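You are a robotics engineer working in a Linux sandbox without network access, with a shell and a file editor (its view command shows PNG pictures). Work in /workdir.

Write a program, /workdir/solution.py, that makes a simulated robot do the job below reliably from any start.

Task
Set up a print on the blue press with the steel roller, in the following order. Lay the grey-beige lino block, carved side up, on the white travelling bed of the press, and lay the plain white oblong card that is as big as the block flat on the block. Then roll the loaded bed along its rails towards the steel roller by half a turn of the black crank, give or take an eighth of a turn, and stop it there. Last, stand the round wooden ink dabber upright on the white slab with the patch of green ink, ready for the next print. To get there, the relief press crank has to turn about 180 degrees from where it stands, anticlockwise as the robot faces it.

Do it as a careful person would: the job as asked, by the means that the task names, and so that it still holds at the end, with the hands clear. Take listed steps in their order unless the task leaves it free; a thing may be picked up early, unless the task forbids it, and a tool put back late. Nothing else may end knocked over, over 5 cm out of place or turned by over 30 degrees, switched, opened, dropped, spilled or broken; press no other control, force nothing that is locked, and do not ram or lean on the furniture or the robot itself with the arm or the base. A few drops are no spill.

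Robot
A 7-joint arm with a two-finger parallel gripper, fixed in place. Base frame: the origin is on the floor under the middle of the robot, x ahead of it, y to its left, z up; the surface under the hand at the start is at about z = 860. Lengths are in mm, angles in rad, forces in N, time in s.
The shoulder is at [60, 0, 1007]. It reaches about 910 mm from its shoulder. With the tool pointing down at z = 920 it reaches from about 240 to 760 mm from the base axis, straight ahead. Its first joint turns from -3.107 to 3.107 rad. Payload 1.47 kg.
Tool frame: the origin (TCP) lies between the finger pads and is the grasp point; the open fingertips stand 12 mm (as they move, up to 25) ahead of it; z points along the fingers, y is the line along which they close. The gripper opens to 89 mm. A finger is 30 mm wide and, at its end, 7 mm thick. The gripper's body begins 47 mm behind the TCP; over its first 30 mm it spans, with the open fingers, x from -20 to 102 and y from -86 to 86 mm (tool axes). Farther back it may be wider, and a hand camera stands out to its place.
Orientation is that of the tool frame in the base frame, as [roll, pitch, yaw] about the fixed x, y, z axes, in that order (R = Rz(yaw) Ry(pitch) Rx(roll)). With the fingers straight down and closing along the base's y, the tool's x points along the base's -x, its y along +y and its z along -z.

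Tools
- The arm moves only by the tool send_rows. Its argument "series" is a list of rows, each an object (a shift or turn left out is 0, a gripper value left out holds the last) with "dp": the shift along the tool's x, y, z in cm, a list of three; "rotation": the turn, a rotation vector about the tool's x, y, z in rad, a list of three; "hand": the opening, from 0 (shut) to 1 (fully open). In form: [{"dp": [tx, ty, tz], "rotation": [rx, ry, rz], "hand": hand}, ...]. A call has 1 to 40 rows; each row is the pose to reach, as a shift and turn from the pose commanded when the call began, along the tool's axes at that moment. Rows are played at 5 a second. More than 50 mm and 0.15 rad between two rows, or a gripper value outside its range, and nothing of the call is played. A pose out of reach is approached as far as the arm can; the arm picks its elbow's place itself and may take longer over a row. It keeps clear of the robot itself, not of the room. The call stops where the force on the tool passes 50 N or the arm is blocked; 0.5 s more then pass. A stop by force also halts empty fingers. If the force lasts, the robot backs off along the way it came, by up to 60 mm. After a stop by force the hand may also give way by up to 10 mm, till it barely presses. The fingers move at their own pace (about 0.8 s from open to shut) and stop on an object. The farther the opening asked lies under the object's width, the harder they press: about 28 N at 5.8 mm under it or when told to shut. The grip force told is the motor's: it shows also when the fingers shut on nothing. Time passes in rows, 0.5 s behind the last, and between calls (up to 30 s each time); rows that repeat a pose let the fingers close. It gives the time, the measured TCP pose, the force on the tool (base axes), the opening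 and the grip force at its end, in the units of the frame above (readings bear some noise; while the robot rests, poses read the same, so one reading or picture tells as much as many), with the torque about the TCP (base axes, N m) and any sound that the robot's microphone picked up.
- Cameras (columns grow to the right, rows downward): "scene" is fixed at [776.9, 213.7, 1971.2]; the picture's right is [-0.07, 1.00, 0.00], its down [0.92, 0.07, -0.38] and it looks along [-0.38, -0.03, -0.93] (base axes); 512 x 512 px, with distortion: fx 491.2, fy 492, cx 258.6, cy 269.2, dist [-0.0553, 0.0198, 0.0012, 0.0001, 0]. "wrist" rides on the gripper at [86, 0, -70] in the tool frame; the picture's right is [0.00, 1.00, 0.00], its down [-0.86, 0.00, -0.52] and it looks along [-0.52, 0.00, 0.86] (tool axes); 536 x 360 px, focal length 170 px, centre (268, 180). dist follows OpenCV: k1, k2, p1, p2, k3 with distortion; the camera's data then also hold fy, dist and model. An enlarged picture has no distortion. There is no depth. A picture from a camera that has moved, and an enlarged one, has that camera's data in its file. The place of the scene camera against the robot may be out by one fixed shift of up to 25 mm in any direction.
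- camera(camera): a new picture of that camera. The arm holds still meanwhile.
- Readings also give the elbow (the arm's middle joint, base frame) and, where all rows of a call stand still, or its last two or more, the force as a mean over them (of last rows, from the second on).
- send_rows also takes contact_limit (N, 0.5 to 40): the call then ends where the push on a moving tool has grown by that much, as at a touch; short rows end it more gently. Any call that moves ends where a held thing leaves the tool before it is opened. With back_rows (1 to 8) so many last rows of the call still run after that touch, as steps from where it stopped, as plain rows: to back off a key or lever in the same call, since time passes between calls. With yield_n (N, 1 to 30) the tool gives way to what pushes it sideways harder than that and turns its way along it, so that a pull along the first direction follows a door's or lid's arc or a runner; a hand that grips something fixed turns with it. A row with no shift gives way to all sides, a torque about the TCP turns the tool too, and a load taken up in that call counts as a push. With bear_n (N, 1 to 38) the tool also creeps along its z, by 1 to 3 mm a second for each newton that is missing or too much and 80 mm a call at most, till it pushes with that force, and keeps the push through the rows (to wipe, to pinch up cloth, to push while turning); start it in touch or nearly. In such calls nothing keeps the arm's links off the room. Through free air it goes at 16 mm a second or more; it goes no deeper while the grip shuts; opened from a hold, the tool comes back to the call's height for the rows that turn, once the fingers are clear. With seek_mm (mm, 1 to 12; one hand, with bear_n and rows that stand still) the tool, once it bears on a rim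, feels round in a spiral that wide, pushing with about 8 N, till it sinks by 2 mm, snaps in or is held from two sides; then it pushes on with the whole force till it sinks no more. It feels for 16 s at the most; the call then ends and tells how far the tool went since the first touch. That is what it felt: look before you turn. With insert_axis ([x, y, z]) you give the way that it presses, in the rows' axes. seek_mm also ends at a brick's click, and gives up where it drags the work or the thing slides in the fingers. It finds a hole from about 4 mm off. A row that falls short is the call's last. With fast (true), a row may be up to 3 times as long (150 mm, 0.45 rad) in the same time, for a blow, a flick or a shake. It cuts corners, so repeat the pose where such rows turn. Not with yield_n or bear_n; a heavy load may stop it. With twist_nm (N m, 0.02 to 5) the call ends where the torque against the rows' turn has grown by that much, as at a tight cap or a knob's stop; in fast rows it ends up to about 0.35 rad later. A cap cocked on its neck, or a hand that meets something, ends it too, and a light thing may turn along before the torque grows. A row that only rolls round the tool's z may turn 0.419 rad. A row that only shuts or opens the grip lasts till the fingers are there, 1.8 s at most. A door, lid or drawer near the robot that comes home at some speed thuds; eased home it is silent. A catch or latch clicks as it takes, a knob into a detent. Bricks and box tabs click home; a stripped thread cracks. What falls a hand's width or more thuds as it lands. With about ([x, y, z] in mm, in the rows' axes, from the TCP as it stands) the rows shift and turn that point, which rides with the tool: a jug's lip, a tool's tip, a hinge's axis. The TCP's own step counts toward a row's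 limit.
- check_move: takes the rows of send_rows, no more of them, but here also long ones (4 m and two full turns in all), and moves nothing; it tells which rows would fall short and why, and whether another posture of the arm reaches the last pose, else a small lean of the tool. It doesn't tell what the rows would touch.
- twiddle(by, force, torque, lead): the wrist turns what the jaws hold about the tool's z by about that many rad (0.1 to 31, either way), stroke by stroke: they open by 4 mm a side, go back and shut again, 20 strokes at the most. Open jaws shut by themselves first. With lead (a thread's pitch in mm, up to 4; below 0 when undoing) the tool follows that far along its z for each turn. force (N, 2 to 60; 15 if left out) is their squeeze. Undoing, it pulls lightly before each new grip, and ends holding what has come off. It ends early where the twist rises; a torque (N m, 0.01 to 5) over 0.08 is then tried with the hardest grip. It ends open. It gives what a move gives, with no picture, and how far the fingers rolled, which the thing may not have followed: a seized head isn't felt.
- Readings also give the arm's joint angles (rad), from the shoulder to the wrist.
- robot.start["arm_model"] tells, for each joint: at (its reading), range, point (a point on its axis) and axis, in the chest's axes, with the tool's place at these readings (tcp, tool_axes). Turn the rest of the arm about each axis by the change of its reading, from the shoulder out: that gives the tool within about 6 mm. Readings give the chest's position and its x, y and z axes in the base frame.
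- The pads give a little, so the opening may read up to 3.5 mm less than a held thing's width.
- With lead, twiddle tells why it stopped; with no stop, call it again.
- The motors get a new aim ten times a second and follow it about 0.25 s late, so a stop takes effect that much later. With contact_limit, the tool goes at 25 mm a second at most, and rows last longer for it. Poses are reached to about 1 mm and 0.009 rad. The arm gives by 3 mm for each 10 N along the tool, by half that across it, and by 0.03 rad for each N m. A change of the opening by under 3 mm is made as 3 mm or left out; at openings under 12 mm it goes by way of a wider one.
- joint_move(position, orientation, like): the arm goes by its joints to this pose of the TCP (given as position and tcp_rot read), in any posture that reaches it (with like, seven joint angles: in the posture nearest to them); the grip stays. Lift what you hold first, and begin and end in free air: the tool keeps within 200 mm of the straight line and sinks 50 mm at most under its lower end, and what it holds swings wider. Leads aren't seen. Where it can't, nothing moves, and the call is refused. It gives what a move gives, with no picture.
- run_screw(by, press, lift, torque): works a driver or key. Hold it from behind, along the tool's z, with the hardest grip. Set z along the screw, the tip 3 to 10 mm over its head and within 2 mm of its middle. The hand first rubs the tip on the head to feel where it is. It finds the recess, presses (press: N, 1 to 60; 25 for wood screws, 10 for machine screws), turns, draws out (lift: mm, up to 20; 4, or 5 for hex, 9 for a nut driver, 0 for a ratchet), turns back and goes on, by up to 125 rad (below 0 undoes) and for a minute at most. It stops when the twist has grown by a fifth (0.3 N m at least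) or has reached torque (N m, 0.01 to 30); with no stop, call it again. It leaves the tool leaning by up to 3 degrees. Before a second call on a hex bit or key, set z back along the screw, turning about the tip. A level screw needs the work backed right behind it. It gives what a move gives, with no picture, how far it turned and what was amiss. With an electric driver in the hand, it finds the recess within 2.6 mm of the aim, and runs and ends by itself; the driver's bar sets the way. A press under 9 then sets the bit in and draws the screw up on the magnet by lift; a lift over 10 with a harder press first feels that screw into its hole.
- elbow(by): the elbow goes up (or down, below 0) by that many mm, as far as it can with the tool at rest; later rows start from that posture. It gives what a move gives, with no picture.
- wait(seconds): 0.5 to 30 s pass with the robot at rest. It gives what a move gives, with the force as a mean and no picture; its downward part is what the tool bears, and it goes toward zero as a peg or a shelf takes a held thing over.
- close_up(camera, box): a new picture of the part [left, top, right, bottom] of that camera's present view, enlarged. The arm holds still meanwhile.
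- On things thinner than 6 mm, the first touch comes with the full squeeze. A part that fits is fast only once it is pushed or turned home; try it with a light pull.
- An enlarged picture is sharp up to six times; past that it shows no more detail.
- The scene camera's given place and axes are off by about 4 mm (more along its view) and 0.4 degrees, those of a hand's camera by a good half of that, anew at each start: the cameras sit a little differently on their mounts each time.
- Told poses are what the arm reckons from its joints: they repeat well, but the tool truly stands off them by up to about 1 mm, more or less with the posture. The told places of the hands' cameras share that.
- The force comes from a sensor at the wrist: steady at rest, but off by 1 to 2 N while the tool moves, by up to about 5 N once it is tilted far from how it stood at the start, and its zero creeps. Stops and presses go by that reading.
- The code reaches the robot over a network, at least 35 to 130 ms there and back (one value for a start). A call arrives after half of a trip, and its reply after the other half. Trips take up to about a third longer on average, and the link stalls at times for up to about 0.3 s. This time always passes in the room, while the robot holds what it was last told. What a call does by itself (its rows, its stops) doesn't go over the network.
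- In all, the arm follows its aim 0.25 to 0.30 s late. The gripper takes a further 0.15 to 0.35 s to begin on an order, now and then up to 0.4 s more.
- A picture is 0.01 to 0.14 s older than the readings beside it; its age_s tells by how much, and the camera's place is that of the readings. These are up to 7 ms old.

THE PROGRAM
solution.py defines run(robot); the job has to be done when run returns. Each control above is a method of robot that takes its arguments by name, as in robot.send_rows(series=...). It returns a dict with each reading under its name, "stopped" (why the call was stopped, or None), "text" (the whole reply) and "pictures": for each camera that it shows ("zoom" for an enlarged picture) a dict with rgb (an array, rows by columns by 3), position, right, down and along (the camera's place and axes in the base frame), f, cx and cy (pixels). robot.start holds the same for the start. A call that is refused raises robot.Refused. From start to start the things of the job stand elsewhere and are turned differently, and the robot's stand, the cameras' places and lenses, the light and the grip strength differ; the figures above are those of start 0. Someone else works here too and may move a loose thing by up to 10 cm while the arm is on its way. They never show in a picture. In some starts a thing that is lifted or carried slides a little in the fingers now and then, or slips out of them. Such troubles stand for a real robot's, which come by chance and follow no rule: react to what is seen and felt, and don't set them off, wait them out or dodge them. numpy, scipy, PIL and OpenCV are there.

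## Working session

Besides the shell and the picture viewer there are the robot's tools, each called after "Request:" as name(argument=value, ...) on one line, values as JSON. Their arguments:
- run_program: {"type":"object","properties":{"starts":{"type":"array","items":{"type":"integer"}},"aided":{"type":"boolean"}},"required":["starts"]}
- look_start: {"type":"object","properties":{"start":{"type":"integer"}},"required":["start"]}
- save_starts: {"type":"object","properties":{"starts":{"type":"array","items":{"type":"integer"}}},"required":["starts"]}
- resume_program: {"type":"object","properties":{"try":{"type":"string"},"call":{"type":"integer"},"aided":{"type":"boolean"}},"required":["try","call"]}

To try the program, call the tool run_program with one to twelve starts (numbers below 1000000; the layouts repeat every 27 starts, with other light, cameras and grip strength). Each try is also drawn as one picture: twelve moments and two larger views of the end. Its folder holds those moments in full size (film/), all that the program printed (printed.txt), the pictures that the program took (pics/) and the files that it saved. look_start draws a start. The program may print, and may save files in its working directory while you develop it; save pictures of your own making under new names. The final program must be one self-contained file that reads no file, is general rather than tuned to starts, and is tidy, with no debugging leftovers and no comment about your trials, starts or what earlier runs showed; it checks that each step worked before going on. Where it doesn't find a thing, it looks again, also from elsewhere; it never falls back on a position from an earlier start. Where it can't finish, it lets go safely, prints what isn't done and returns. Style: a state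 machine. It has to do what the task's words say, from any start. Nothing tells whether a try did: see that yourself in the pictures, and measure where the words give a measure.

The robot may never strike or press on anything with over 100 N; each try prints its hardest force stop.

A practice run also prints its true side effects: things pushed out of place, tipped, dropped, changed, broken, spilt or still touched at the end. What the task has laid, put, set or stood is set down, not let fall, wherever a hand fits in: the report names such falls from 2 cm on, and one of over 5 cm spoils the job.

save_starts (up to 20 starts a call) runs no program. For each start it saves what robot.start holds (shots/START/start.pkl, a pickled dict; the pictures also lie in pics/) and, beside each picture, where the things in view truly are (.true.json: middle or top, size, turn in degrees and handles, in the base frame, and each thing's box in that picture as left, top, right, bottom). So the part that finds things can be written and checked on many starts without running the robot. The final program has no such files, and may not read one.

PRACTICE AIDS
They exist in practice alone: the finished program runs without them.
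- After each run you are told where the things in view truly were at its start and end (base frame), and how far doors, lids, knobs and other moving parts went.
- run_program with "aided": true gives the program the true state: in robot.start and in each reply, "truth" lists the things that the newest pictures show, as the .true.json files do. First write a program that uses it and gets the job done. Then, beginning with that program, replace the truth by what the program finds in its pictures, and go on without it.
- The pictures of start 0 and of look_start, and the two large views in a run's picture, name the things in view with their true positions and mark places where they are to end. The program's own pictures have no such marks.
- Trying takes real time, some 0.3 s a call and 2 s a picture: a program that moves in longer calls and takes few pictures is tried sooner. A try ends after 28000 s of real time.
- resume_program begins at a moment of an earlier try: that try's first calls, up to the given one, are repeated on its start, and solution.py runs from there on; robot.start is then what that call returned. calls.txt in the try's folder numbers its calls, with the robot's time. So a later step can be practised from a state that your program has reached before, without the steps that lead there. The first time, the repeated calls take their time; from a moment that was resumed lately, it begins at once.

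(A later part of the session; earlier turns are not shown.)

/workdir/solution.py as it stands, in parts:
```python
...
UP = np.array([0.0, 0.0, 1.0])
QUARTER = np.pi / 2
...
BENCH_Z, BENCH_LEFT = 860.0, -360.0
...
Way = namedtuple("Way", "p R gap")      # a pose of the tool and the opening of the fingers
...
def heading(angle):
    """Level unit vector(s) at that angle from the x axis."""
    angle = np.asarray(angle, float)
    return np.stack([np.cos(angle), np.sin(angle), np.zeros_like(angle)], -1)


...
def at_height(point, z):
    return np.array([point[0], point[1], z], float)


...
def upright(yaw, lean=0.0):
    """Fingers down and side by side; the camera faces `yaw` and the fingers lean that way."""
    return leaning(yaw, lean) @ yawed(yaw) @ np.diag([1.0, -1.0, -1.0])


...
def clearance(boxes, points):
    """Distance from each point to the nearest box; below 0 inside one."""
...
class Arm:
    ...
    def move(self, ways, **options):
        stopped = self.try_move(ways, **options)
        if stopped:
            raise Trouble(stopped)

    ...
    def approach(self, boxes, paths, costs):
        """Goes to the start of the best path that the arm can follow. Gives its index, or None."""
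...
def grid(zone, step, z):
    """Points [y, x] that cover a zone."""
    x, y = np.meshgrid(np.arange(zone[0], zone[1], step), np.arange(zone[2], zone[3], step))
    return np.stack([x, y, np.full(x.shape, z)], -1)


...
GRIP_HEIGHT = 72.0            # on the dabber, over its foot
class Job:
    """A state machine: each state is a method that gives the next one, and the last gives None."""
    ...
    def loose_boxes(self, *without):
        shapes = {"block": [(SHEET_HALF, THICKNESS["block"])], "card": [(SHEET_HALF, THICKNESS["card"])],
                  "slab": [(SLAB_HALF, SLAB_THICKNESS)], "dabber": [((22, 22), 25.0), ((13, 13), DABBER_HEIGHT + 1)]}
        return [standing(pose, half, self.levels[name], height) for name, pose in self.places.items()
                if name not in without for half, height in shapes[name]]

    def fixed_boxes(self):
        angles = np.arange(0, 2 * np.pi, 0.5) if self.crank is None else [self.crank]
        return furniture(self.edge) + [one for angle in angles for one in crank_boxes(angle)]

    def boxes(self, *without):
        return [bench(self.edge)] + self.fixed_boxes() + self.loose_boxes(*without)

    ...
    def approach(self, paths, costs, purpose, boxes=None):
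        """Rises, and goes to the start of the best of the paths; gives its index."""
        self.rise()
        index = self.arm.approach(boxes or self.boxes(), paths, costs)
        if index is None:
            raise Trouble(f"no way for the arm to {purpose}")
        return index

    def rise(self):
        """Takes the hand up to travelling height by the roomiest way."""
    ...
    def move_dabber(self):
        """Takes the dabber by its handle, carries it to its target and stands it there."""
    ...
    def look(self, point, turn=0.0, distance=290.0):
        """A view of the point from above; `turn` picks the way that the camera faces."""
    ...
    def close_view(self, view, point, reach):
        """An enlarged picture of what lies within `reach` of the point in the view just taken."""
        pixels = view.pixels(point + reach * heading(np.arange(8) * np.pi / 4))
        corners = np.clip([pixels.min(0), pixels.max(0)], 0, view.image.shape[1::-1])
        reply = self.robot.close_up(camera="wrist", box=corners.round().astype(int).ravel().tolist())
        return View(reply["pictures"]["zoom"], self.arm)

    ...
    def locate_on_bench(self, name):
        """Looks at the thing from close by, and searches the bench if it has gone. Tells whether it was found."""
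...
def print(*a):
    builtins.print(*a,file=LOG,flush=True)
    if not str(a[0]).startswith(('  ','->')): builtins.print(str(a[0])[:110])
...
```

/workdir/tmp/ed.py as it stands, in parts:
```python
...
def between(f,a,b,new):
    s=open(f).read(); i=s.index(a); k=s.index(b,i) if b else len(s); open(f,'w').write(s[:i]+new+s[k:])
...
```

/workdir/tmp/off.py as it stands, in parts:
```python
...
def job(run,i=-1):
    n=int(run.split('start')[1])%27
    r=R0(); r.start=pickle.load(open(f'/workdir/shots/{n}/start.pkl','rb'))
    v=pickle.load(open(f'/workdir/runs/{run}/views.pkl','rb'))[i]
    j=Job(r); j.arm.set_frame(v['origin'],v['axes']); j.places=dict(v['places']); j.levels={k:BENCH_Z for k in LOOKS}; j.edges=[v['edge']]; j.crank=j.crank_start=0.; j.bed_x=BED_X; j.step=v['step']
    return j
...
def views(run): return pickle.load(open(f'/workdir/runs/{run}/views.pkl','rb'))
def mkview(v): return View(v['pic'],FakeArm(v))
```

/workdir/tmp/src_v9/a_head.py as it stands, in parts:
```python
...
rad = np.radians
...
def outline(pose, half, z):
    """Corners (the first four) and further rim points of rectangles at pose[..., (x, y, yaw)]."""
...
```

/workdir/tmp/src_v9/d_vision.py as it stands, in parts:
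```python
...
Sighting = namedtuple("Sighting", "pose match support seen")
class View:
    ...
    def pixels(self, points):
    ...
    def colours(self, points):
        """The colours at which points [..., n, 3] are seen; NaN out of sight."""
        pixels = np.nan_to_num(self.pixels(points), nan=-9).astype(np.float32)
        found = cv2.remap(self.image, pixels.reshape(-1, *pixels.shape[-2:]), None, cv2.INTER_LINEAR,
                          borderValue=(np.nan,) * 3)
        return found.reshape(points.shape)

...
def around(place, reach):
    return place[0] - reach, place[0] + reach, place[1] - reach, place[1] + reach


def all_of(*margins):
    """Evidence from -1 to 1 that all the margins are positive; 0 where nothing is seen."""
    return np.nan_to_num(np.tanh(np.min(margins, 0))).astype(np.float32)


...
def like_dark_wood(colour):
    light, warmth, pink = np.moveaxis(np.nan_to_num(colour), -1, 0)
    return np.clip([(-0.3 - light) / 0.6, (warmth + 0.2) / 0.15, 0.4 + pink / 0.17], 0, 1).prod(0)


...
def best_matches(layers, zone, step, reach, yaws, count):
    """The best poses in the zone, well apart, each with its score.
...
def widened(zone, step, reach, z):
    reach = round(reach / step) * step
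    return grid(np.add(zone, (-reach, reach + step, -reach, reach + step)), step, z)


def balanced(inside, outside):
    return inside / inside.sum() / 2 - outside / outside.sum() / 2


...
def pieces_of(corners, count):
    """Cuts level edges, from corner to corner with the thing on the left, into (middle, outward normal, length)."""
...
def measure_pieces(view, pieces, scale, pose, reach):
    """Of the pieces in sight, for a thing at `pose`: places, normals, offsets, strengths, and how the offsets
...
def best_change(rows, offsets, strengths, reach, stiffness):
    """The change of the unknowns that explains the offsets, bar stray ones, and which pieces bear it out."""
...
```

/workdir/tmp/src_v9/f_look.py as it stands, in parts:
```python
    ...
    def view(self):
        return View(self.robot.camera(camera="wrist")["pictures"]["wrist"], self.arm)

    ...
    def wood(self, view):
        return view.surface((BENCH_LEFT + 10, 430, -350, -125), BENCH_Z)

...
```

```bash
cd /workdir; cat src/f_look.py src/z_aided.py; cat tmp/ed.py tmp/mkres.py tmp/off.py tmp/p10.py tmp/t20.py tmp/build.sh tmp/final.sh tmp/rep.sh
```

```text
    # ---- looking

    def look(self, point, turn=0.0, distance=290.0):
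        """A view of the point from above; `turn` picks the way that the camera faces."""
        paths, costs = [], []
        for yaw, lean, extra in product(rad([0, -30, 30, -60, 60, -100, 100]), rad([13, 30, 48]), (0.0, 60.0)):
            R = upright(QUARTER + turn + yaw, lean)
            paths.append([Way(point - R @ ((distance + extra) * SIGHT + CAMERA), R, FULL_GAP)])
            costs.append(1.5 * abs(yaw) + 1.5 * lean + extra / 200)
        self.approach(paths, costs, "look")
        return self.view()

    def view(self):
        return View(self.robot.camera(camera="wrist")["pictures"]["wrist"], self.arm)

    def close_view(self, view, point, reach):
        """An enlarged picture of what lies within `reach` of the point in the view just taken."""
        pixels = view.pixels(point + reach * heading(np.arange(8) * np.pi / 4))
        corners = np.clip([pixels.min(0), pixels.max(0)], 0, view.image.shape[1::-1])
        reply = self.robot.close_up(camera="wrist", box=corners.round().astype(int).ravel().tolist())
        return View(reply["pictures"]["zoom"], self.arm)

    def wood(self, view):
        return view.surface((BENCH_LEFT + 10, 430, -350, -125), BENCH_Z)

    def sight(self, view, name, leniency=0.0):
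        """The best sighting of the thing on the bench, or None."""
        right, room = (385.0, 14.0) if name == "dabber" else (420.0, 0.0)
        zone = (BENCH_LEFT + 12, right, self.edge - 20, -40)
        sightings = LOOKS[name].sightings(view, zone, BENCH_Z, self.wood(view))
        taken = furniture(self.edge)
        if name != "slab" and "slab" in self.places:
            taken.append(standing(self.places["slab"], SLAB_HALF, BENCH_Z, SLAB_THICKNESS))
        return likeliest((one for one in sightings if clearance(taken, at_height(one.pose, BENCH_Z)) > room), leniency)

    def notice(self, view):
        """Notes the things that the view shows on the bench and that belong there still; gives their names."""
        names = set()
        for name in LOOKS:
            sighting = self.levels.get(name, BENCH_Z) == BENCH_Z and self.sight(view, name)
            if not sighting or apart(sighting.pose, view.eye) > 1.3 * (view.eye[2] - BENCH_Z):
                continue
            if name == "dabber" and name in self.places and apart(sighting.pose, self.places[name]) < 22:
                continue            # a passing glance at it is less exact than the look that found it
            self.places[name], self.levels[name] = sighting.pose, BENCH_Z
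            names.add(name)
            if name == "block":
                self.carved_side_up = shows_carving(view, sighting.pose, BENCH_Z)
                view.hide(outline(sighting.pose, SHEET_HALF + 2, BENCH_Z + THICKNESS["block"]))
        if "block" in names and "card" not in names and self.block_is_on_card(margin=25.0):
            covered = LOOKS["card"].sightings(view, around(self.places["block"], 150), BENCH_Z, self.wood(view))
            self.places["card"] = max(covered, key=lambda one: one.match + one.support / 2).pose
        return names

    def locate_on_bench(self, name):
        """Looks at the thing from close by, and searches the bench if it has gone. Tells whether it was found."""
        # From right above, the dabber's handle hides its foot; and being small, it must show twice at one place.
        aside, agreement = ((30, -70, 0), 12.0) if name == "dabber" else (0, 70.0)
        others = [(np.array([x, y, BENCH_Z]), turn)
                  for y, turn in ((-260, 0.0), (-170, -0.4), (-260, 0.9)) for x in (30, -240, 260)]
        self.levels[name], aimed = BENCH_Z, self.places.pop(name, None)
        for turn in (0.0, 0.5, -0.5) * 8:
            if aimed is not None:
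                view = self.look(at_height(aimed, BENCH_Z) + aside, turn)
            elif others:
                view = self.look(*others.pop(0), distance=350.0)
            else:
                break
            if name not in self.notice(view):
                hunch = aimed is None and self.sight(view, name, leniency=0.25)
                aimed = hunch.pose if hunch else None
            elif aimed is None or apart(aimed, self.places[name]) > agreement:
                aimed = self.places.pop(name)
            else:
                self.measure_edge(view, self.places[name][0])
                return True
        return False

    def measure_edge(self, view, x):
        """Measures the bench's edge once more near x, if the camera stood well over the bench."""
        xs = max(x - 200, BENCH_LEFT + 15), x + 200
        edge = spot_bench_edge(view, self.wood(view), xs, (self.edge - 25, self.edge + 25))
        if edge is not None and view.eye[1] > edge + 30:
            self.edges.append(edge)

    def locate_on_bed(self, name):
        """Looks for the block on the bed, or for the card on the block. Tells whether it is there."""
        middle = np.array([self.bed_x, 0.0, BED_Z])
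        for turn in (0.0, 0.8):
            view = self.close_view(self.look(middle - (0, 25, 0), turn), middle, 135.0)
            white = bed_colour(view, self.bed_x - 112)
            if name == "card":
                stack = spot_stack(view, self.places["block"], self.bed_x, white)
                if stack:
                    self.places["card"], self.places["block"] = stack
                    self.levels["card"] = BED_Z + THICKNESS["block"]
                    return True
            else:
                sighting = likeliest(BLOCK_ON_BED.sightings(view, around(middle, 105), BED_Z, white))
                if sighting:
                    self.places["block"], self.levels["block"] = sighting.pose, BED_Z
                    self.carved_side_up = shows_carving(view, sighting.pose, BED_Z)
                    return True
        return False

    def locate_sheet(self, name):
        searches = [self.locate_on_bench, self.locate_on_bed]
        if self.levels.get(name, BENCH_Z) > BENCH_Z:
            searches.reverse()
        if not any(search(name) for search in searches):
            raise GiveUp(f"the {name} is nowhere to be seen")

    def has_moved(self, name):
        """A last glance from where the hand is: whether the thing seems to have left its place."""
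        view, pose, level = self.view(), self.places[name], self.levels[name]
        if name == "dabber":
            found, _, support, seen = max(LOOKS[name].sightings(view, around(pose, 6), level, self.wood(view)),
                                          key=lambda one: one.match)
        else:
            found, support, seen = LOOKS[name].fit(view, pose, level)
        confirmed = name in self.doubts and apart(self.doubts[name], pose) < 4
        if seen < 0.3 or confirmed or (support > 0.5 and apart(found, pose) < 6):
            return False
        self.doubts[name] = pose
        return True

    def locate_crank(self):
        """Notes where the bed and the crank that drives it stand."""
        for x, turn in ((-130, 0.0), (-170, 0.6), (-90, -0.6)):
            view = self.look(np.array([x, -120.0, BED_Z]), turn, 310.0)
            bed_x = spot_bed(view)
            if bed_x is not None:
                self.bed_x, self.crank = bed_x, spot_crank(view, self.wood(view), (bed_x - BED_X) / BED_TRAVEL)
                return
        raise GiveUp("the bed can't be made out")

    def locate_dabber(self):
        """Notes where the slab and the dabber stand."""
        if not self.locate_on_bench("slab"):
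            raise GiveUp("the slab is nowhere to be seen")
        if self.visits[3, "move_dabber"]:
            slab, level = at_height(self.places["slab"], BENCH_Z + SLAB_THICKNESS), BENCH_Z + SLAB_THICKNESS
            for aside, turn in (((-50, -60, 0), 0.0), ((-70, 10, 0), 0.6)):
                view = self.look(slab + aside, turn)
                sighting = likeliest(LOOKS["dabber"].sightings(view, around(slab, 65), level, self.wood(view)))
                if sighting:
                    self.places["dabber"], self.levels["dabber"] = sighting.pose, level
                    return
        if not self.locate_on_bench("dabber"):
            raise GiveUp("the dabber is not seen standing anywhere")


def run(robot):
    Job(robot).run()


np.set_printoptions(precision=1, suppress=True, linewidth=200)
NAMES={'block':'lino block','card':'printing card','slab':'ink slab','dabber':'ink dabber','bed':'relief press bed top'}
import pickle, time, sys, builtins
class Spy:
    def __init__(s,r): s.r=r; s.pics=[]; s.T={}; s.job=None
    def __getattr__(s,n):
        f=getattr(s.r,n)
        if n=='joint_move':
            def g(**k):
                try: return f(**k)
                except s.r.Refused as e: print('   refused',str(e)[:150]); raise
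            return g
        if n not in('camera','close_up'): return f
        def g(**k):
            r=f(**k); T={t['name']:t for t in r.get('truth',[])}; s.T.update(T); a=s.job.arm
            fr=sys._getframe(1); calls=[]
            while fr and fr.f_code.co_name!='run': calls.append(fr.f_code.co_name); fr=fr.f_back
            s.pics.append(dict(pic=list(r['pictures'].values())[0],truth=T,origin=a.origin,axes=a.axes,here=tuple(a.here),gap=a.reply['finger_gap'],step=s.job.step,calls=[c for c in calls if c!='g'],error=a.camera_error.copy(),places=dict(s.job.places),edge=s.job.edge))
            return r
        return g
def told(j,name):
    t=j.robot.T.get(NAMES[name]); p=j.places.get(name); a=j.arm
    s=f"{name} {'-' if p is None else np.r_[p[:2],np.degrees(wrap(p[2],np.pi))]} z{j.levels.get(name,0):.0f}"
    if t and p is not None:
        c=a.axes.T@(np.array(t['centre'])-a.origin); y=rad(t['yaw'])-np.arctan2(a.axes[1,0],a.axes[0,0])
        s+=f" err {np.r_[p[:2]-c[:2],np.degrees(wrap(p[2]-y,np.pi))*(name!='dabber')]} z{t['foot_top_z'][0]:.0f} t{t['tilt']}"
    return s
def frame_err(j):
    t=j.robot.T.get('relief press crank'); a=j.arm
    if not t: return ''
    v=a.axes.T@-np.array(t['axis']); return f"frame err {(a.axes.T@(np.array(t['pivot'])-a.origin))[:2]} {np.degrees(np.arctan2(-v[0],v[1])):.1f} true crank {t['now']}"
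def trace(cls,name,fmt):
    f=getattr(cls,name)
    def g(self,*a,**k):
        r=f(self,*a,**k); s=fmt(self,a,k,r)
        if s: print(s)
        return r
    g.__name__=name; setattr(cls,name,g)
trace(Arm,'try_move',lambda s,a,k,r: f"   move t={s.reply['time_s']:.0f} {s.here.p} err {s.here.p-a[0][-1].p} f {np.array(s.reply['ft_force'])} gap {s.reply['finger_gap']} {str(r)[:60]}" if r and 'changed' not in r or VERBOSE else '')
trace(Arm,'feel_down',lambda s,a,k,r: f"   feel {r} {s.here.p[2]-a[0]:.1f}")
trace(Arm,'swing',lambda s,a,k,r: f"   swing {r} q {s.posture} dq {s.posture-a[1]}" if not r or np.abs(s.posture-a[1]).max()>.35 else '')
trace(Arm,'grip',lambda s,a,k,r: f"   grip {a[0]:.0f} {s.reply['finger_gap']} {s.reply['finger_force']}")
trace(Arm,'approach',lambda s,a,k,r: f"   approach {r}/{len(a[1])} q {s.posture}" if len(a[1][0])>2 or r is None else '')
trace(Job,'locate_on_bench',lambda s,a,k,r: f"  bench {r} {told(s,a[0])} edge {s.edge:.1f} up {s.carved_side_up}"+(' | '+told(s,'card') if a[0]=='block' and r and s.block_is_on_card(25) else ''))
trace(Job,'locate_on_bed',lambda s,a,k,r: f"  bed {r} {told(s,a[0])} | {told(s,'block') if a[0]=='card' else ''}")
trace(Job,'has_moved',lambda s,a,k,r: f"  MOVED {told(s,a[0])}" if r else '')
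trace(Job,'locate_dabber',lambda s,a,k,r: f"  {told(s,'dabber')}")
trace(Job,'locate_crank',lambda s,a,k,r: f"  crank {np.degrees(s.crank):.0f} bed {s.bed_x:.1f} {frame_err(s)}")
trace(Job,'measure_press',lambda s,a,k,r: f"  camera {s.arm.camera_error[:3]} shoulder {s.arm.model.shoulder}")
trace(Job,'survey_bench',lambda s,a,k,r: f"  edge {s.edge:.1f} "+' | '.join(told(s,n) for n in LOOKS))
for n in 'find_sheet pry_sheet clear_card part_sheets slide_sheet lay_sheet check_sheet square_sheet find_crank turn_crank find_dabber move_dabber recover'.split():
    trace(Job,n,lambda s,a,k,r: f"-> {r.__name__} (step {s.step}, t={s.arm.reply['time_s']:.0f})" if r.__name__!='find_sheet' else '')
VERBOSE=False
LOG=open('log.txt','w')
def print(*a):
    builtins.print(*a,file=LOG,flush=True)
    if not str(a[0]).startswith(('  ','->')): builtins.print(str(a[0])[:110])
def run(robot):
    spy=Spy(robot); j=spy.job=Job(spy)
    try: j.run()
    finally: builtins.print(dict((k[1][:6]+str(k[0]),v) for k,v in j.visits.items() if k[1] in MOST_VISITS and v>1)); pickle.dump(spy.pics,open('views.pkl','wb'))
def sub(f,a,b,n=1):
    s=open(f).read(); assert s.count(a)>=1,(f,a); open(f,'w').write(s.replace(a,b) if n==0 else s.replace(a,b,n))
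def between(f,a,b,new):
    s=open(f).read(); i=s.index(a); k=s.index(b,i) if b else len(s); open(f,'w').write(s[:i]+new+s[k:])
A,B,C,D,E,F,Z=['/workdir/src/'+f+'.py' for f in 'a_head b_arm c_slide d_vision e_job f_look z_aided'.split()]
# mkres.py RUN body.py [view index] : builds solution.py that resumes with the frame of RUN; body defines go(job)
import sys,pickle,subprocess,numpy as np
run,body=sys.argv[1:3]; i=int(sys.argv[3]) if len(sys.argv)>3 else -1
n=int(run.split('start')[1])
import os
if not os.path.exists(f'/workdir/shots/{n}/start.pkl'): n%=27
S=pickle.load(open(f'/workdir/shots/{n}/start.pkl','rb'))
V=pickle.load(open(f'/workdir/runs/{run}/views.pkl','rb')); v=dict(V[i]); v['places']={k:x for w in V[:i%len(V)+1] for k,x in w['places'].items()}
subprocess.run('bash /workdir/tmp/build.sh',shell=True,check=True)
def L(x):
    if isinstance(x,dict): return {k:L(y) for k,y in x.items()}
    return np.asarray(x).tolist()
keep={k:L(S[k]) for k in ('arm_model','chest axes','chest position')}
open('/workdir/solution.py','a').write(f'''
def run(robot):
    for k,x in {keep!r}.items():
        if k not in robot.start: robot.start[k]=x
    spy=Spy(robot); j=spy.job=Job(spy)
    j.arm.set_frame(np.array({L(v['origin'])}),np.array({L(v['axes'])})); j.arm.camera_error=np.array({L(v['error'])}); j.arm.gap=robot.start['finger_gap']
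    j.places={{k:np.array(x) for k,x in {L(v['places'])}.items()}}; j.levels={{k:BENCH_Z for k in LOOKS}}; j.edges=[{float(v['edge'])}]; j.crank=j.crank_start=0.; j.bed_x=BED_X; j.step={v['step']}
    try: go(j)
    finally: pickle.dump(spy.pics,open('views.pkl','wb'))
def truth(j):
    j.robot.camera(camera='scene'); j.robot.camera(camera='wrist'); a=j.arm; out=[]
    for n in ('block','card','dabber'):
        t=j.robot.T.get(NAMES[n])
        if t: out.append(f"{{n}} {{np.r_[(a.axes.T@(np.array(t['centre'])-a.origin))[:2],wrap(t['yaw']-np.degrees(np.arctan2(a.axes[1,0],a.axes[0,0])),180)]}} z{{t['foot_top_z']}} t{{t['tilt']}}")
    print('T '+' | '.join(out[:2]))
def carry_on(j,state):
    j.find_press=lambda: state
    j.find_press.__name__='resume'
    j.run()
'''+open(body).read())
import sys,pickle; sys.path.insert(0,'/workdir/tmp')
import numpy as np
exec(''.join(open(f'/workdir/src/{f}.py').read() for f in ['a_head','b_arm','c_slide','d_vision','e_job','f_look']))
np.set_printoptions(precision=1,suppress=True,linewidth=200)
class R0:
    class Refused(Exception): pass
def job(run,i=-1):
    n=int(run.split('start')[1])%27
    r=R0(); r.start=pickle.load(open(f'/workdir/shots/{n}/start.pkl','rb'))
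    v=pickle.load(open(f'/workdir/runs/{run}/views.pkl','rb'))[i]
    j=Job(r); j.arm.set_frame(v['origin'],v['axes']); j.places=dict(v['places']); j.levels={k:BENCH_Z for k in LOOKS}; j.edges=[v['edge']]; j.crank=j.crank_start=0.; j.bed_x=BED_X; j.step=v['step']
    return j
class FakeArm:
    def __init__(s,v): s.axes,s.origin,s.camera_error=v['axes'],v['origin'],v['error']; s.here=Way(*v['here']); s.reply={'finger_gap':v['gap']}
def views(run): return pickle.load(open(f'/workdir/runs/{run}/views.pkl','rb'))
def mkview(v): return View(v['pic'],FakeArm(v))
def go(j):
    j.visits[0,'find_sheet']+=1; j.levels['block']=BED_Z; j.step=1; j.levels['card']=BED_Z+6
    j.find_crank=lambda: None
    carry_on(j,j.find_sheet)
exec(open('/workdir/tmp/off.py').read())
tiles=[]
for run,idx,c in (('072_start5024',(42,43),(617,-14)),('072_start5027',(32,33),(379,-303))):
    V=views(run)
    for i in idx:
        w=V[i]; v=mkview(w); m=w['axes'].T@(np.array([*c,878.])-w['origin']); print(m,v.eye)
        g=grid(around(m,75),.5,878)[::-1]; px=np.nan_to_num(v.pixels(g),nan=-9).astype(np.float32)
        im=cv2.remap(w['pic']['rgb'],px,None,cv2.INTER_CUBIC); col=np.nan_to_num(v.colours(g)-v.surface((-350,430,-350,-125),860))
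        for k in range(0,300,20): im[k,::4]=255; im[::4,k]=255
        f=lambda a: np.repeat(np.clip(a*255,0,255).astype(np.uint8)[...,None],3,2)
        tiles.append(np.vstack([im,f(.5+col[...,1]/.8)]))
cv2.imwrite('/workdir/tmp/o.png',np.hstack(tiles)[...,::-1])
#!/bin/bash
# build.sh aided|aidedv
cd /workdir/src
cat a_head.py b_arm.py c_slide.py d_vision.py e_job.py f_look.py z_aided.py > ../solution.py
[ "$1" = v ] && sed -i 's/^VERBOSE=False/VERBOSE=True/' ../solution.py
python -c "exec(open('../solution.py').read())"
#!/bin/bash
cd /workdir/src
cat a_head.py b_arm.py c_slide.py d_vision.py e_job.py f_look.py > ../solution.py
cd ..; python - <<'P'
import ast,re,collections
s=open('solution.py').read().rstrip('\n')+'\n'; open('solution.py','w').write(s)
for i,l in enumerate(s.split('\n'),1):
    if len(l)>120 or l!=l.rstrip(): print(i,len(l),l)
t=ast.parse(s); use=collections.Counter(); defs=set()
for n in ast.walk(t):
    if isinstance(n,ast.Name): (use.update([n.id]) if isinstance(n.ctx,ast.Load) else defs.add(n.id))
    elif isinstance(n,ast.Attribute): (use.update([n.attr]) if isinstance(n.ctx,ast.Load) else defs.add(n.attr))
    elif isinstance(n,(ast.FunctionDef,ast.ClassDef)): defs.add(n.name)
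    elif isinstance(n,ast.alias): defs.add(n.asname or n.name)
print('unused',[d for d in defs if not use[d]])
for f in ast.walk(t):
    if isinstance(f,ast.FunctionDef):
        ld={n.id for n in ast.walk(f) if isinstance(n,ast.Name) and isinstance(n.ctx,ast.Load)}
        st={n.id for n in ast.walk(f) if isinstance(n,ast.Name) and isinstance(n.ctx,ast.Store)}|{a.arg for a in f.args.args}
        u=st-ld-{'_','self'}
        if u: print(f.name,u)
print(len(s.split('\n')),'lines', 'triple blank' if '\n\n\n\n' in s else '')
P
#!/bin/bash
# rep.sh run-prefix : short digest of the logs
for d in /workdir/runs/$1*; do echo "== $(basename $d)"; grep -E "camera|crank -?[0-9]|bed (True|False)|False|MOVED|move t=|refused|^[A-Za-z]|dabber \[.*z868|approach None" $d/log.txt | grep -v "^  edge" | cut -c1-170; done
```

```bash
cd /workdir; cat > tmp/z_tip.py <<'P'

def true_dabber(j):
    t=j.robot.T.get('ink dabber'); a=j.arm
    return t and (a.axes.T@(np.array(t['centre'])-a.origin), t)
def knock(j,rng,psi=None):
    a=j.arm; p=at_height(j.places['dabber'],j.levels['dabber'])
    for psi in ([] if psi is None else [psi])+list(rng.uniform(-np.pi,np.pi,60)):
        d=heading(psi); line=np.array([p+s*d for s in (30,60,90,120)])
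        if j.levels['dabber']==BENCH_Z and clearance(j.fixed_boxes()+j.loose_boxes('dabber'),line+5*UP).min()<18: continue
        if line[1,1]<j.edge+30 or line[1,0]<BENCH_LEFT+30: continue
        paths=[]
        for k in range(4):
            R=upright(psi+k*QUARTER); w=[Way(p+s*d+z*UP,R,0.) for s,z in ((-50,160),(-50,100),(35,100),(35,160))]; paths.append(w)
        j.rise(); i=a.approach(j.boxes('dabber'),paths,[0,1,0,1])
        if i is None: continue
        a.move(paths[i][1:],step=8.); j.robot.wait(seconds=3); print('KNOCK',p,round(np.degrees(psi))); return p+30*d
def relocate(j,rng):
    spots=grid((BENCH_LEFT+60,330,j.edge+60,-180),10.,BENCH_Z).reshape(-1,3)
    ok=spots[clearance(j.loose_boxes('dabber'),spots-25*UP)>70]
    goal=ok[rng.integers(len(ok))]
    src=at_height(j.places['dabber'],j.levels['dabber']+GRIP_HEIGHT); g=goal+GRIP_HEIGHT*UP
    j.dabber_target=lambda: goal; j.dabber_track=lambda t:[src,src+25*UP,src+25*UP,src+25*UP,src+26*UP,g+20*UP,g]
    j.move_dabber(); del j.dabber_target,j.dabber_track
    j.locate_on_bench('dabber')
P
cat > tmp/b1.py <<'P'
def go(j):
    rng=np.random.default_rng(int(abs(j.arm.origin[0])*10))
    relocate(j,rng); p=knock(j,rng)
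    for x in (30,-240,260): j.look(np.array([x,-260,BENCH_Z]),0.,350.)
    c,t=true_dabber(j); builtins.print(c,t)
    for turn in (0,.9):
        v=j.look(at_height(c,BENCH_Z),turn); j.close_view(v,c,90)
    j.look(at_height(c,BENCH_Z)+(30,-70,0),0)
def find_sheet(self): go(self)
Job.find_sheet=find_sheet
P
bash tmp/build.sh; cat tmp/z_tip.py tmp/b1.py >> solution.py
```

```text
(no output)
```

Request:
run_program(starts=[5024,5027,5016,5022], aided=true)

```text
start 5024: the program ran to its end; ended at 111 s after 77 calls; force stops 0; side effects: none; picture: runs/073_start5024/film.png
truly, at the start (base frame, mm): lino block middle [638.0, 38.0, 863.0], turned 39.0 degrees; relief press bed top top [684.0, 405.0, 946.0], turned -45.0 degrees; printing card middle [502.0, 177.0, 860.0], turned -44.0 degrees; relief press crank middle [793.0, 284.0, 984.0], turned to 0.0 degrees (shut 0.0, open 667.0); ink dabber middle [432.0, 285.0, 907.0], turned 158.0 degrees; ink slab middle [817.0, -177.0, 864.0], turned 12.0 degrees
truly, at the end (base frame, mm): lino block middle [638.0, 38.0, 863.0], turned 39.0 degrees; relief press bed top top [684.0, 405.0, 946.0], turned -45.0 degrees; printing card middle [502.0, 177.0, 860.0], turned -44.0 degrees; relief press crank middle [793.0, 284.0, 984.0], turned to 0.0 degrees (shut 0.0, open 667.0); ink dabber middle [787.0, -35.0, 907.0], turned 167.0 degrees; ink slab middle [817.0, -177.0, 864.0], turned 12.0 degrees; cosmos blossom middle [919.0, -255.0, 862.0], turned 45.0 degrees; cosmos blossom middle [969.0, -304.0, 862.0], turned 45.0 degrees; flower press screw middle [1075.0, -184.0, 1033.0], turned to 0.0 degrees (shut 0.0, open 1440.0); flower press platen middle [1075.0, -184.0, 926.0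], slid to 0.0 (shut 0.0, open 33.0)
truly, parts that move: relief press crank turns from 0 (shut) to 667 (open) degrees: 0 at the start, 0 to 0 on the way, 0 at the end; relief press bed slides from 0 (shut) to 326 (open) mm: 0 at the start, 0 to 0 on the way, 0 at the end; tenth drying rack leaf turns from 0 (shut) to 40 (open) degrees: -0 at the start, -0 to -0 on the way, -0 at the end; ninth drying rack leaf turns from 0 (shut) to 40 (open) degrees: -0 at the start, -0 to -0 on the way, -0 at the end; eighth drying rack leaf turns from 0 (shut) to 40 (open) degrees: -0 at the start, -0 to -0 on the way, -0 at the end; lino drawer slides from 0 (shut) to 416 (open) mm: 0 at the start, 0 to 0 on the way, 0 at the end; flower press platen slides from 0 (shut) to 33 (open) mm: 0 at the start, 0 to 0 on the way, 0 at the end; flower press screw turns from 0 (shut) to 1440 (open) degrees: 0 at the start, 0 to 0 on the way, 0 at the end
[ 219.5 -237.8  907. ] {'name': 'ink dabber', 'centre': [787.0, -35.0, 907.0], 'size': [46.0, 46.0, 95.0], 'yaw': 167.0, 'tilt': 0, 'foot_top_z': [860.0, 955.0]}
{}

start 5027: the program ran to its end; ended at 126 s after 83 calls; force stops 0; side effects: ink dabber tipped; ink dabber on the floor; picture: runs/073_start5027/film.png
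truly, at the start (base frame, mm): lino block middle [514.0, -303.0, 863.0], turned -45.0 degrees; relief press bed top top [720.0, 3.0, 946.0], turned -90.0 degrees; printing card middle [430.0, -30.0, 860.0], turned -89.0 degrees; relief press crank middle [712.0, -160.0, 984.0], turned to 0.0 degrees (shut 0.0, open 667.0); ink dabber middle [574.0, 151.0, 907.0], turned -163.0 degrees; ink slab middle [476.0, -507.0, 864.0], turned -151.0 degrees
truly, at the end (base frame, mm): lino block middle [514.0, -303.0, 863.0], turned -45.0 degrees; relief press bed top top [720.0, 3.0, 946.0], turned -90.0 degrees; printing card middle [430.0, -30.0, 860.0], turned -89.0 degrees; relief press crank middle [712.0, -160.0, 984.0], turned to 0.0 degrees (shut 0.0, open 667.0); ink dabber middle [34.0, 668.0, 18.0], turned -158.0 degrees; ink slab middle [476.0, -507.0, 864.0], turned -151.0 degrees
truly, parts that move: relief press crank turns from 0 (shut) to 667 (open) degrees: 0 at the start, 0 to 0 on the way, 0 at the end; relief press bed slides from 0 (shut) to 326 (open) mm: 0 at the start, 0 to 0 on the way, 0 at the end; tenth drying rack leaf turns from 0 (shut) to 40 (open) degrees: -0 at the start, -0 to -0 on the way, -0 at the end; ninth drying rack leaf turns from 0 (shut) to 40 (open) degrees: -0 at the start, -0 to -0 on the way, -0 at the end; eighth drying rack leaf turns from 0 (shut) to 40 (open) degrees: -0 at the start, -0 to -0 on the way, -0 at the end; seventh drying rack leaf turns from 0 (shut) to 40 (open) degrees: -0 at the start, -0 to -0 on the way, -0 at the end; sixth drying rack leaf turns from 0 (shut) to 40 (open) degrees: -0 at the start, -0 to -0 on the way, -0 at the end; flower press screw turns from 0 (shut) to 1440 (open) degrees: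 0 at the start, 0 to 0 on the way, 0 at the end
KNOCK
[-827.8 -685.2   18. ] {'name': 'ink dabber', 'centre': [34.0, 668.0, 18.0], 'size': [46.0, 46.0, 95.0], 'yaw': -158.0, 'tilt': 98, 'foot_top_z': [-20.0, 57.0]}
{}

start 5016: the program ran to its end; ended at 46 s after 38 calls; force stops 0; side effects: none; picture: runs/073_start5016/film.png
truly, at the start (base frame, mm): lino block middle [535.0, 33.0, 863.0], turned -131.0 degrees; relief press bed top top [613.0, 334.0, 946.0], turned -45.0 degrees; printing card middle [431.0, 106.0, 860.0], turned -44.0 degrees; relief press crank middle [722.0, 213.0, 984.0], turned to 0.0 degrees (shut 0.0, open 667.0); ink dabber middle [419.0, 380.0, 907.0], turned -107.0 degrees; ink slab middle [783.0, -149.0, 864.0], turned -70.0 degrees
truly, at the end (base frame, mm): lino block middle [535.0, 33.0, 863.0], turned -131.0 degrees; relief press bed top top [613.0, 334.0, 946.0], turned -45.0 degrees; printing card middle [431.0, 106.0, 860.0], turned -44.0 degrees; relief press crank middle [722.0, 213.0, 984.0], turned to 0.0 degrees (shut 0.0, open 667.0); ink dabber middle [419.0, 380.0, 907.0], turned -107.0 degrees; ink slab middle [783.0, -149.0, 864.0], turned -70.0 degrees; relief press bed middle [613.0, 334.0, 940.0], slid to 0.0 (shut 0.0, open 326.0); tenth drying rack leaf middle [328.0, 653.0, 1065.0], turned to -0.0 degrees (shut 0.0, open 40.0); poster painting middle [311.0, 636.0, 984.0], its own corners [[147.0, 641.0, 984.0], [349.0, 477.0, 983.0], [475.0, 631.0, 984.0], [274.0, 796.0, 983.0]], 100% lying open; ninth drying rack leaf middle [328.0, 653.0, 980.0], turned to -0.0 degrees (shut 0.0, open 40.0); poster painting middle [311.0, 636.0, 899.0], its own corners [[148.0,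 650.0, 899.0], [340.0, 475.0, 898.0], [475.0, 623.0, 899.0], [283.0, 798.0, 899.0]], 100% lying open
truly, parts that move: relief press crank turns from 0 (shut) to 667 (open) degrees: 0 at the start, 0 to 0 on the way, 0 at the end; relief press bed slides from 0 (shut) to 326 (open) mm: 0 at the start, 0 to 0 on the way, 0 at the end; lino drawer slides from 0 (shut) to 416 (open) mm: 0 at the start, 0 to 0 on the way, 0 at the end; tenth drying rack leaf turns from 0 (shut) to 40 (open) degrees: -0 at the start, -0 to -0 on the way, -0 at the end; ninth drying rack leaf turns from 0 (shut) to 40 (open) degrees: -0 at the start, -0 to -0 on the way, -0 at the end; eighth drying rack leaf turns from 0 (shut) to 40 (open) degrees: -0 at the start, -0 to -0 on the way, -0 at the end
find_sheet: no way for the arm to move the dabber
find_sheet: no way for the arm to move the dabber
find_sheet: no way for the arm to move the dabber
find_sheet: no way for the arm to move the dabber
find_sheet: no way for the arm to move the dabber
find_sheet: no way for the arm to move the dabber
find_sheet: no way for the arm to move the dabber
find_sheet: no way for the arm to move the dabber
find_sheet: no way for the arm to move the dabber
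Not finished (too many tries): the block is not laid on the bed; the card is not laid on the block; the crank 
{'recove0': 9}

start 5022: the program ran to its end; ended at 110 s after 82 calls; force stops 0; side effects: ink dabber tipped; picture: runs/073_start5022/film.png
truly, at the start (base frame, mm): lino block middle [487.0, 217.0, 863.0], turned 33.0 degrees; relief press bed top top [507.0, 511.0, 946.0], turned -45.0 degrees; printing card middle [325.0, 283.0, 860.0], turned -44.0 degrees; relief press crank middle [616.0, 390.0, 984.0], turned to 0.0 degrees (shut 0.0, open 667.0); ink dabber middle [414.0, 393.0, 907.0], turned -84.0 degrees; ink slab middle [682.0, -55.0, 864.0], turned 156.0 degrees; relief press bed middle [507.0, 511.0, 940.0], slid to 0.0 (shut 0.0, open 326.0)
truly, at the end (base frame, mm): lino block middle [487.0, 217.0, 863.0], turned 33.0 degrees; relief press bed top top [507.0, 511.0, 946.0], turned -45.0 degrees; printing card middle [325.0, 283.0, 860.0], turned -44.0 degrees; relief press crank middle [616.0, 390.0, 984.0], turned to 0.0 degrees (shut 0.0, open 667.0); ink dabber middle [616.0, 72.0, 878.0], turned -46.0 degrees; ink slab middle [682.0, -55.0, 864.0], turned 156.0 degrees; cosmos blossom middle [742.0, -149.0, 862.0], turned 45.0 degrees; cosmos blossom middle [792.0, -198.0, 862.0], turned 45.0 degrees; flower press screw middle [898.0, -78.0, 1033.0], turned to 0.0 degrees (shut 0.0, open 1440.0); flower press platen middle [898.0, -78.0, 926.0], slid to 0.0 (shut 0.0, open 33.0)
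truly, parts that move: relief press crank turns from 0 (shut) to 667 (open) degrees: 0 at the start, 0 to 0 on the way, 0 at the end; relief press bed slides from 0 (shut) to 326 (open) mm: 0 at the start, 0 to 0 on the way, 0 at the end; lino drawer slides from 0 (shut) to 416 (open) mm: 0 at the start, 0 to 0 on the way, 0 at the end; tenth drying rack leaf turns from 0 (shut) to 40 (open) degrees: -0 at the start, -0 to -0 on the way, -0 at the end; ninth drying rack leaf turns from 0 (shut) to 40 (open) degrees: -0 at the start, -0 to -0 on the way, -0 at the end; card drawer slides from 0 (shut) to 416 (open) mm: 0 at the start, 0 to 0 on the way, 0 at the end; flower press platen slides from 0 (shut) to 33 (open) mm: 0 at the start, 0 to 0 on the way, 0 at the end; flower press screw turns from 0 (shut) to 1440 (open) degrees: 0 at the start, 0 to 0 on the way, 0 at the end
KNOCK
[ 225.8 -232.7  878. ] {'name': 'ink dabber', 'centre': [616.0, 72.0, 878.0], 'size': [46.0, 46.0, 95.0], 'yaw': -46.0, 'tilt': 98, 'foot_top_z': [841.0, 916.0]}
{}
```

```bash
cd /workdir; cat > tmp/t21.py <<'P'
exec(open('/workdir/tmp/off.py').read())
V=views('073_start5022'); tiles=[]
for w in V[-5:]:
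    v=mkview(w); m=np.array([225.8,-232.7,878]); print(w['calls'][:2],v.eye-m,w['pic']['rgb'].shape,w['pic']['f'])
    g=grid(around(m,65),.4,878)[::-1]; px=np.nan_to_num(v.pixels(g),nan=-9).astype(np.float32)
    im=cv2.remap(w['pic']['rgb'],px,None,cv2.INTER_CUBIC); col=v.colours(g); col=np.nan_to_num(col-np.nanmedian(col,(0,1)))
    for k in range(0,325,25): im[k,::5]=255; im[::5,k]=255
    ch=np.linalg.norm(np.gradient(col/(0.25,0.08,0.07),axis=(0,1)),axis=(0,3))*7.5
    f=lambda a: np.repeat(np.clip(a*255,0,255).astype(np.uint8)[...,None],3,2)
    tiles.append(np.vstack([im,f(ch/2)]))
cv2.imwrite('/workdir/tmp/o.png',np.hstack(tiles)[...,::-1])
P
python tmp/t21.py
```

```text
['view', 'look'] [  1.5  -1.7 269.2] (360, 536, 3) 170.0
['close_view', 'go'] [  1.5  -1.7 269.2] (360, 536, 3) 478.2
['view', 'look'] [  3.4   0.5 269.9] (360, 536, 3) 170.0
['close_view', 'go'] [  3.4   0.5 269.9] (360, 536, 3) 482.0
['view', 'look'] [ 31.9 -71.7 270.3] (360, 536, 3) 170.0
```

View /workdir/tmp/o.png

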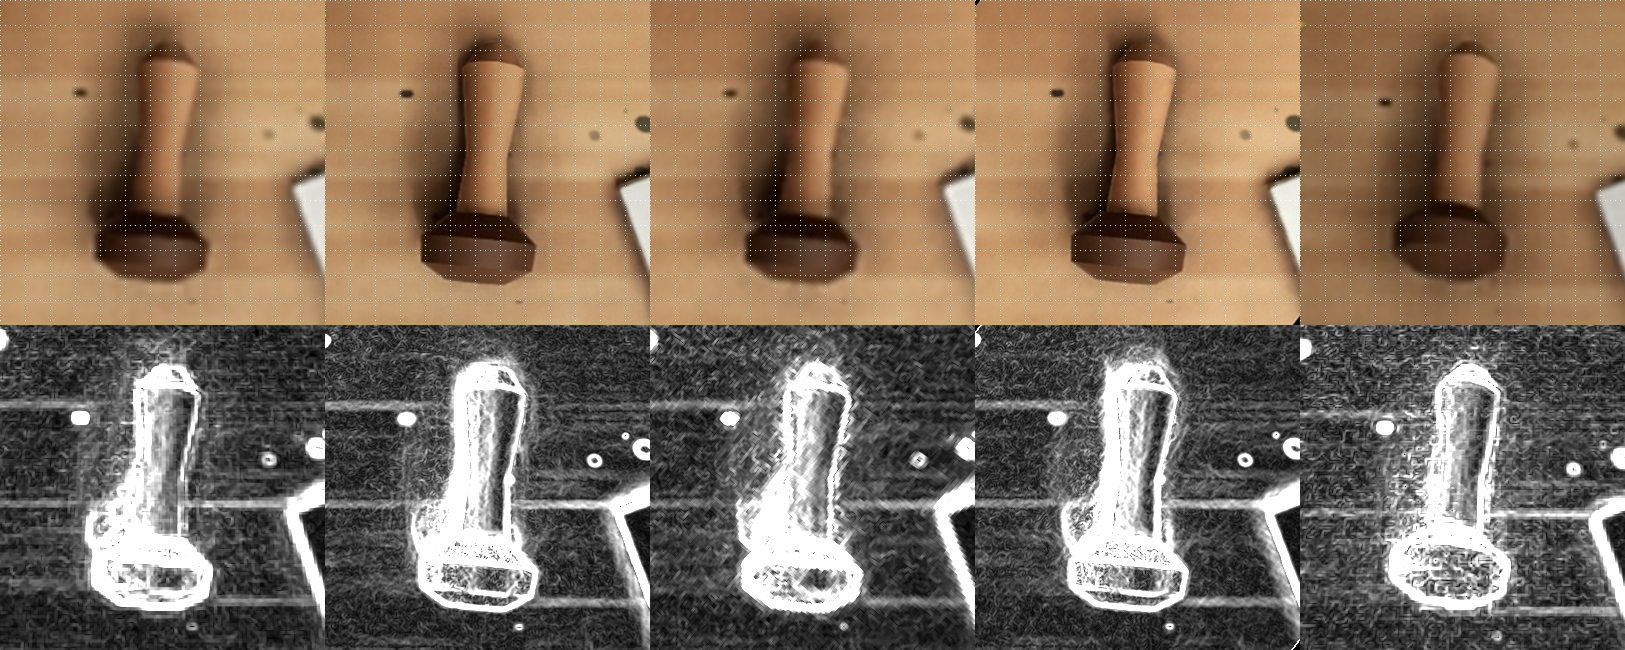

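```bash
cd /workdir; cat > tmp/e5.py <<'P'
exec(open('/workdir/tmp/ed.py').read())
between(D,'class Oblong:','class Dabber:','''class Flat:
    """A low thing, known by its colour and by its rim, the `pieces` of which lie at its `height`.

    The `allowance` is added to its match: more for a faint thing, less for one that others resemble."""

    def __init__(self, pieces, height, yaws, evidence, scale, allowance):
        self.pieces, self.height, self.yaws = pieces, height, yaws
        self.evidence, self.scale, self.allowance = evidence, scale, allowance

    def fit(self, view, pose, level, reaches=(8.0, 4.0, 3.0)):
        """Moves the outline from `pose` on to the picture's edges: the new pose, its support, and how much is seen."""
        pieces = [(at_height(middle, level + self.height), normal, length) for middle, normal, length in self.pieces]
        for reach in reaches:
            _, _, offsets, strengths, rows = measure_pieces(view, pieces, self.scale, pose, reach)
            change, shown = best_change(rows, offsets, strengths, reach, (0.03, 0.03, 0.03, 3))
            pose = pose + change[:3] / (1, 1, 50)
        return pose, shown.sum() / max(len(shown), 1), len(shown) / len(pieces)

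    def sightings(self, view, zone, level, surface):
        """The likeliest places in the zone, for a thing that rests at `level` on a surface of that colour."""
        colours = view.colours(widened(zone, self.step, self.reach, level + self.height)) - surface
        change = np.linalg.norm(np.gradient(colours / self.scale, axis=(0, 1)), axis=(0, 3))
        layers = [(0.75 * self.evidence(colours), self.weigh), (all_of(change / (0.2 * self.step)), self.weigh_rim)]
        for match, pose in best_matches(layers, zone, self.step, self.reach, self.yaws, 4):
            pose, support, seen = self.fit(view, pose, level)
            yield Sighting(pose, match + self.allowance, support, seen)


class Oblong(Flat):
    """A round `patch` in its middle doesn't share its colour."""

    def __init__(self, half, height, evidence, scale, patch=0.0, allowance=0.0):
        super().__init__(pieces_of(outline((0, 0, 0), half, 0.0)[[0, 1, 2, 3, 0]], 4), height,
                         rad(np.arange(-90, 90, 5)), evidence, scale, allowance)
        self.half, self.patch, self.step, self.reach = half, patch, 3.0, np.hypot(*half) + 12

    def weigh(self, points):
        out, radius = (np.abs(points[..., :2]) - self.half).max(-1), np.linalg.norm(points, axis=-1)
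        return balanced((out < 0) & (radius >= self.patch * 1.1), (out > 1) & (out < 11) | (radius < self.patch * 0.8))

    def weigh_rim(self, points):
        off = np.abs((np.abs(points[..., :2]) - self.half).max(-1))
        return balanced(off < 2.5, (off > 5) & (off < 11))


class FallenDabber(Flat):
    """The dabber on its side, from above. Its pose is that of the foot's middle, with x towards the knob."""

    PROFILE = np.array([(-12, 14), (-5, 22.5), (4, 22.5), (14, 14), (14.1, 10), (38, 8.5), (74, 12.5), (83, 5)])

    def __init__(self):
        right, left = (np.pad(self.PROFILE * (1, side), ((0, 0), (0, 1))) for side in (-1, 1))
        pieces = (pieces_of([*left[3::-1], *right[:4]], 1) + pieces_of(right[4:7], 3) + pieces_of(left[6:3:-1], 3))
        super().__init__(pieces, 19.0, rad(np.arange(0, 360, 6)), lambda colour: 2 * like_dark_wood(colour),
                         (0.25, 0.1, 0.1), 0.0)
        self.step, self.reach = 2.0, 90.0

    def outside(self, points):
        x, y = points[..., 0], np.abs(points[..., 1])
        return np.max([y - np.interp(x, *self.PROFILE.T), self.PROFILE[0, 0] - x, x - self.PROFILE[-1, 0]], 0)

    def weigh(self, points):
        out, x = self.outside(points), points[..., 0]
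        return balanced((out < 0) & (x < 13), (out > 1) & (out < 9) & (x < 10) | (out < -3) & (x > 20) & (x < 70))

    def weigh_rim(self, points):
        out, by_handle = self.outside(points), points[..., 0] > 24
        return balanced(by_handle & (np.abs(out) < 2.5), by_handle & ((out < -5) | (out > 6) & (out < 11)))


''')
P
python tmp/e5.py; cat > tmp/t22.py <<'P'
exec(open('/workdir/tmp/off.py').read())
FD=FallenDabber()
for run,idx in (('073_start5022',range(-8,0)),('072_start5024',(40,42,43)),('072_start5027',(29,32,33))):
    V=views(run); j=job(run)
    for i in idx:
        w=V[i]; v=mkview(w)
        S=list(FD.sightings(v,(BENCH_LEFT+12,385,j.edge-20,-40),BENCH_Z,j.wood(v) if w['calls'][0]!='close_view' else wood)); 
        if w['calls'][0]!='close_view': wood=j.wood(v)
        print(run,i,v.eye[:2],' | '.join(f"{np.r_[s.pose[:2],np.degrees(s.pose[2])]} {s.match:.2f} {s.support:.2f} {s.seen:.1f}" for s in S[:3]))
P
time python tmp/t22.py
```

```text
073_start5022 -8 [  32.6 -262.5] [ 228.1 -269.    84.7] 0.60 0.53 1.0 | [ 197.9 -257.4   21.5] 0.45 0.21 1.0 | [ 214.9 -209.   187.1] 0.37 0.05 1.0
073_start5022 -7 [-237.3 -262.9] [ 214.4 -261.3  321.1] 0.56 0.35 0.9 | [ 237.6 -271.7   97.9] 0.56 0.73 0.6 | [ 216.  -198.   174.7] 0.40 0.12 0.8
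073_start5022 -6 [ 261.2 -262.7] [ 219.5 -267.8   78.6] 0.57 0.58 1.0 | [ 209.9 -261.9   51.4] 0.37 0.32 1.0 | [ 218.6 -247.9  182.8] 0.26 0.26 1.0
073_start5022 -5 [ 227.3 -234.4] [ 221.8 -269.1   81.3] 0.58 0.47 1.0 | [ 212.4 -249.8   17. ] 0.41 0.11 1.0 | [ 196.7 -269.7  316.6] 0.24 0.05 1.0
073_start5022 -4 [ 227.3 -234.4] [ 222.1 -269.9   80.8] 0.63 0.53 1.0 | [ 205.4 -242.1   -7.6] 0.44 0.42 1.0 | [ 211.  -275.1    6.4] 0.29 0.42 1.0
073_start5022 -3 [ 229.2 -232.2] [ 219.5 -268.7   77.9] 0.61 0.63 1.0 | [ 212.9 -250.8   17.6] 0.44 0.11 1.0 | [ 223.1 -193.1  176.2] 0.34 0.37 1.0
073_start5022 -2 [ 229.2 -232.2] [ 222.3 -269.6   80.2] 0.64 0.53 1.0 | [ 212.4 -256.2  345.2] 0.46 0.26 1.0 | [ 203.5 -275.4    7. ] 0.31 0.32 1.0
073_start5022 -1 [ 257.7 -304.4] [ 216.5 -281.4   76. ] 0.65 0.26 1.0 | [ 204.7 -260.    41.9] 0.40 0.16 1.0 | [ 218.3 -235.2    3.6] 0.27 0.11 1.0
072_start5024 40 [  33.4 -261.5] [  51.  -314.8  311.7] 0.73 0.32 1.0 | [  33.5 -339.5  337.9] 0.34 0.21 1.0 | [-342.2 -168.6  100.9] 0.30 0.37 1.0
072_start5024 42 [  80.6 -382.2] [  58.7 -318.   305.8] 0.73 0.42 1.0 | [  42.2 -342.     3.5] 0.32 0.21 1.0 | [  61.1 -297.4  182.8] 0.27 0.16 1.0
072_start5024 43 [  64.1 -301.3] [  59.6 -327.7  313.6] 0.71 0.47 1.0 | [  43.5 -345.2  336.2] 0.32 0.31 0.8 | [  61.5 -297.9  295.5] 0.29 0.21 1.0
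072_start5027 29 [ 351. -245.] [ 136.6 -292.   276.7] 0.56 0.26 1.0 | [ 156.8 -289.4  121.9] 0.39 0.16 1.0 | [ 119.9 -277.6   71.3] 0.34 0.00 1.0
072_start5027 32 [ 169.9 -368.1] [ 143.7 -294.3  273.5] 0.69 0.58 1.0 | [ 129.7 -310.9  361.4] 0.31 0.05 1.0 | [ 166.4 -290.1  131.9] 0.29 0.05 1.0
072_start5027 33 [ 160.7 -232.6] [ 144.2 -293.2  273.3] 0.63 0.47 1.0 | [ 129.6 -265.4  346.8] 0.31 0.32 1.0 | [ 156.9 -275.1  278.9] 0.30 0.22 0.9
real	0m4.437s
user	0m4.432s
sys	0m0.166s
```

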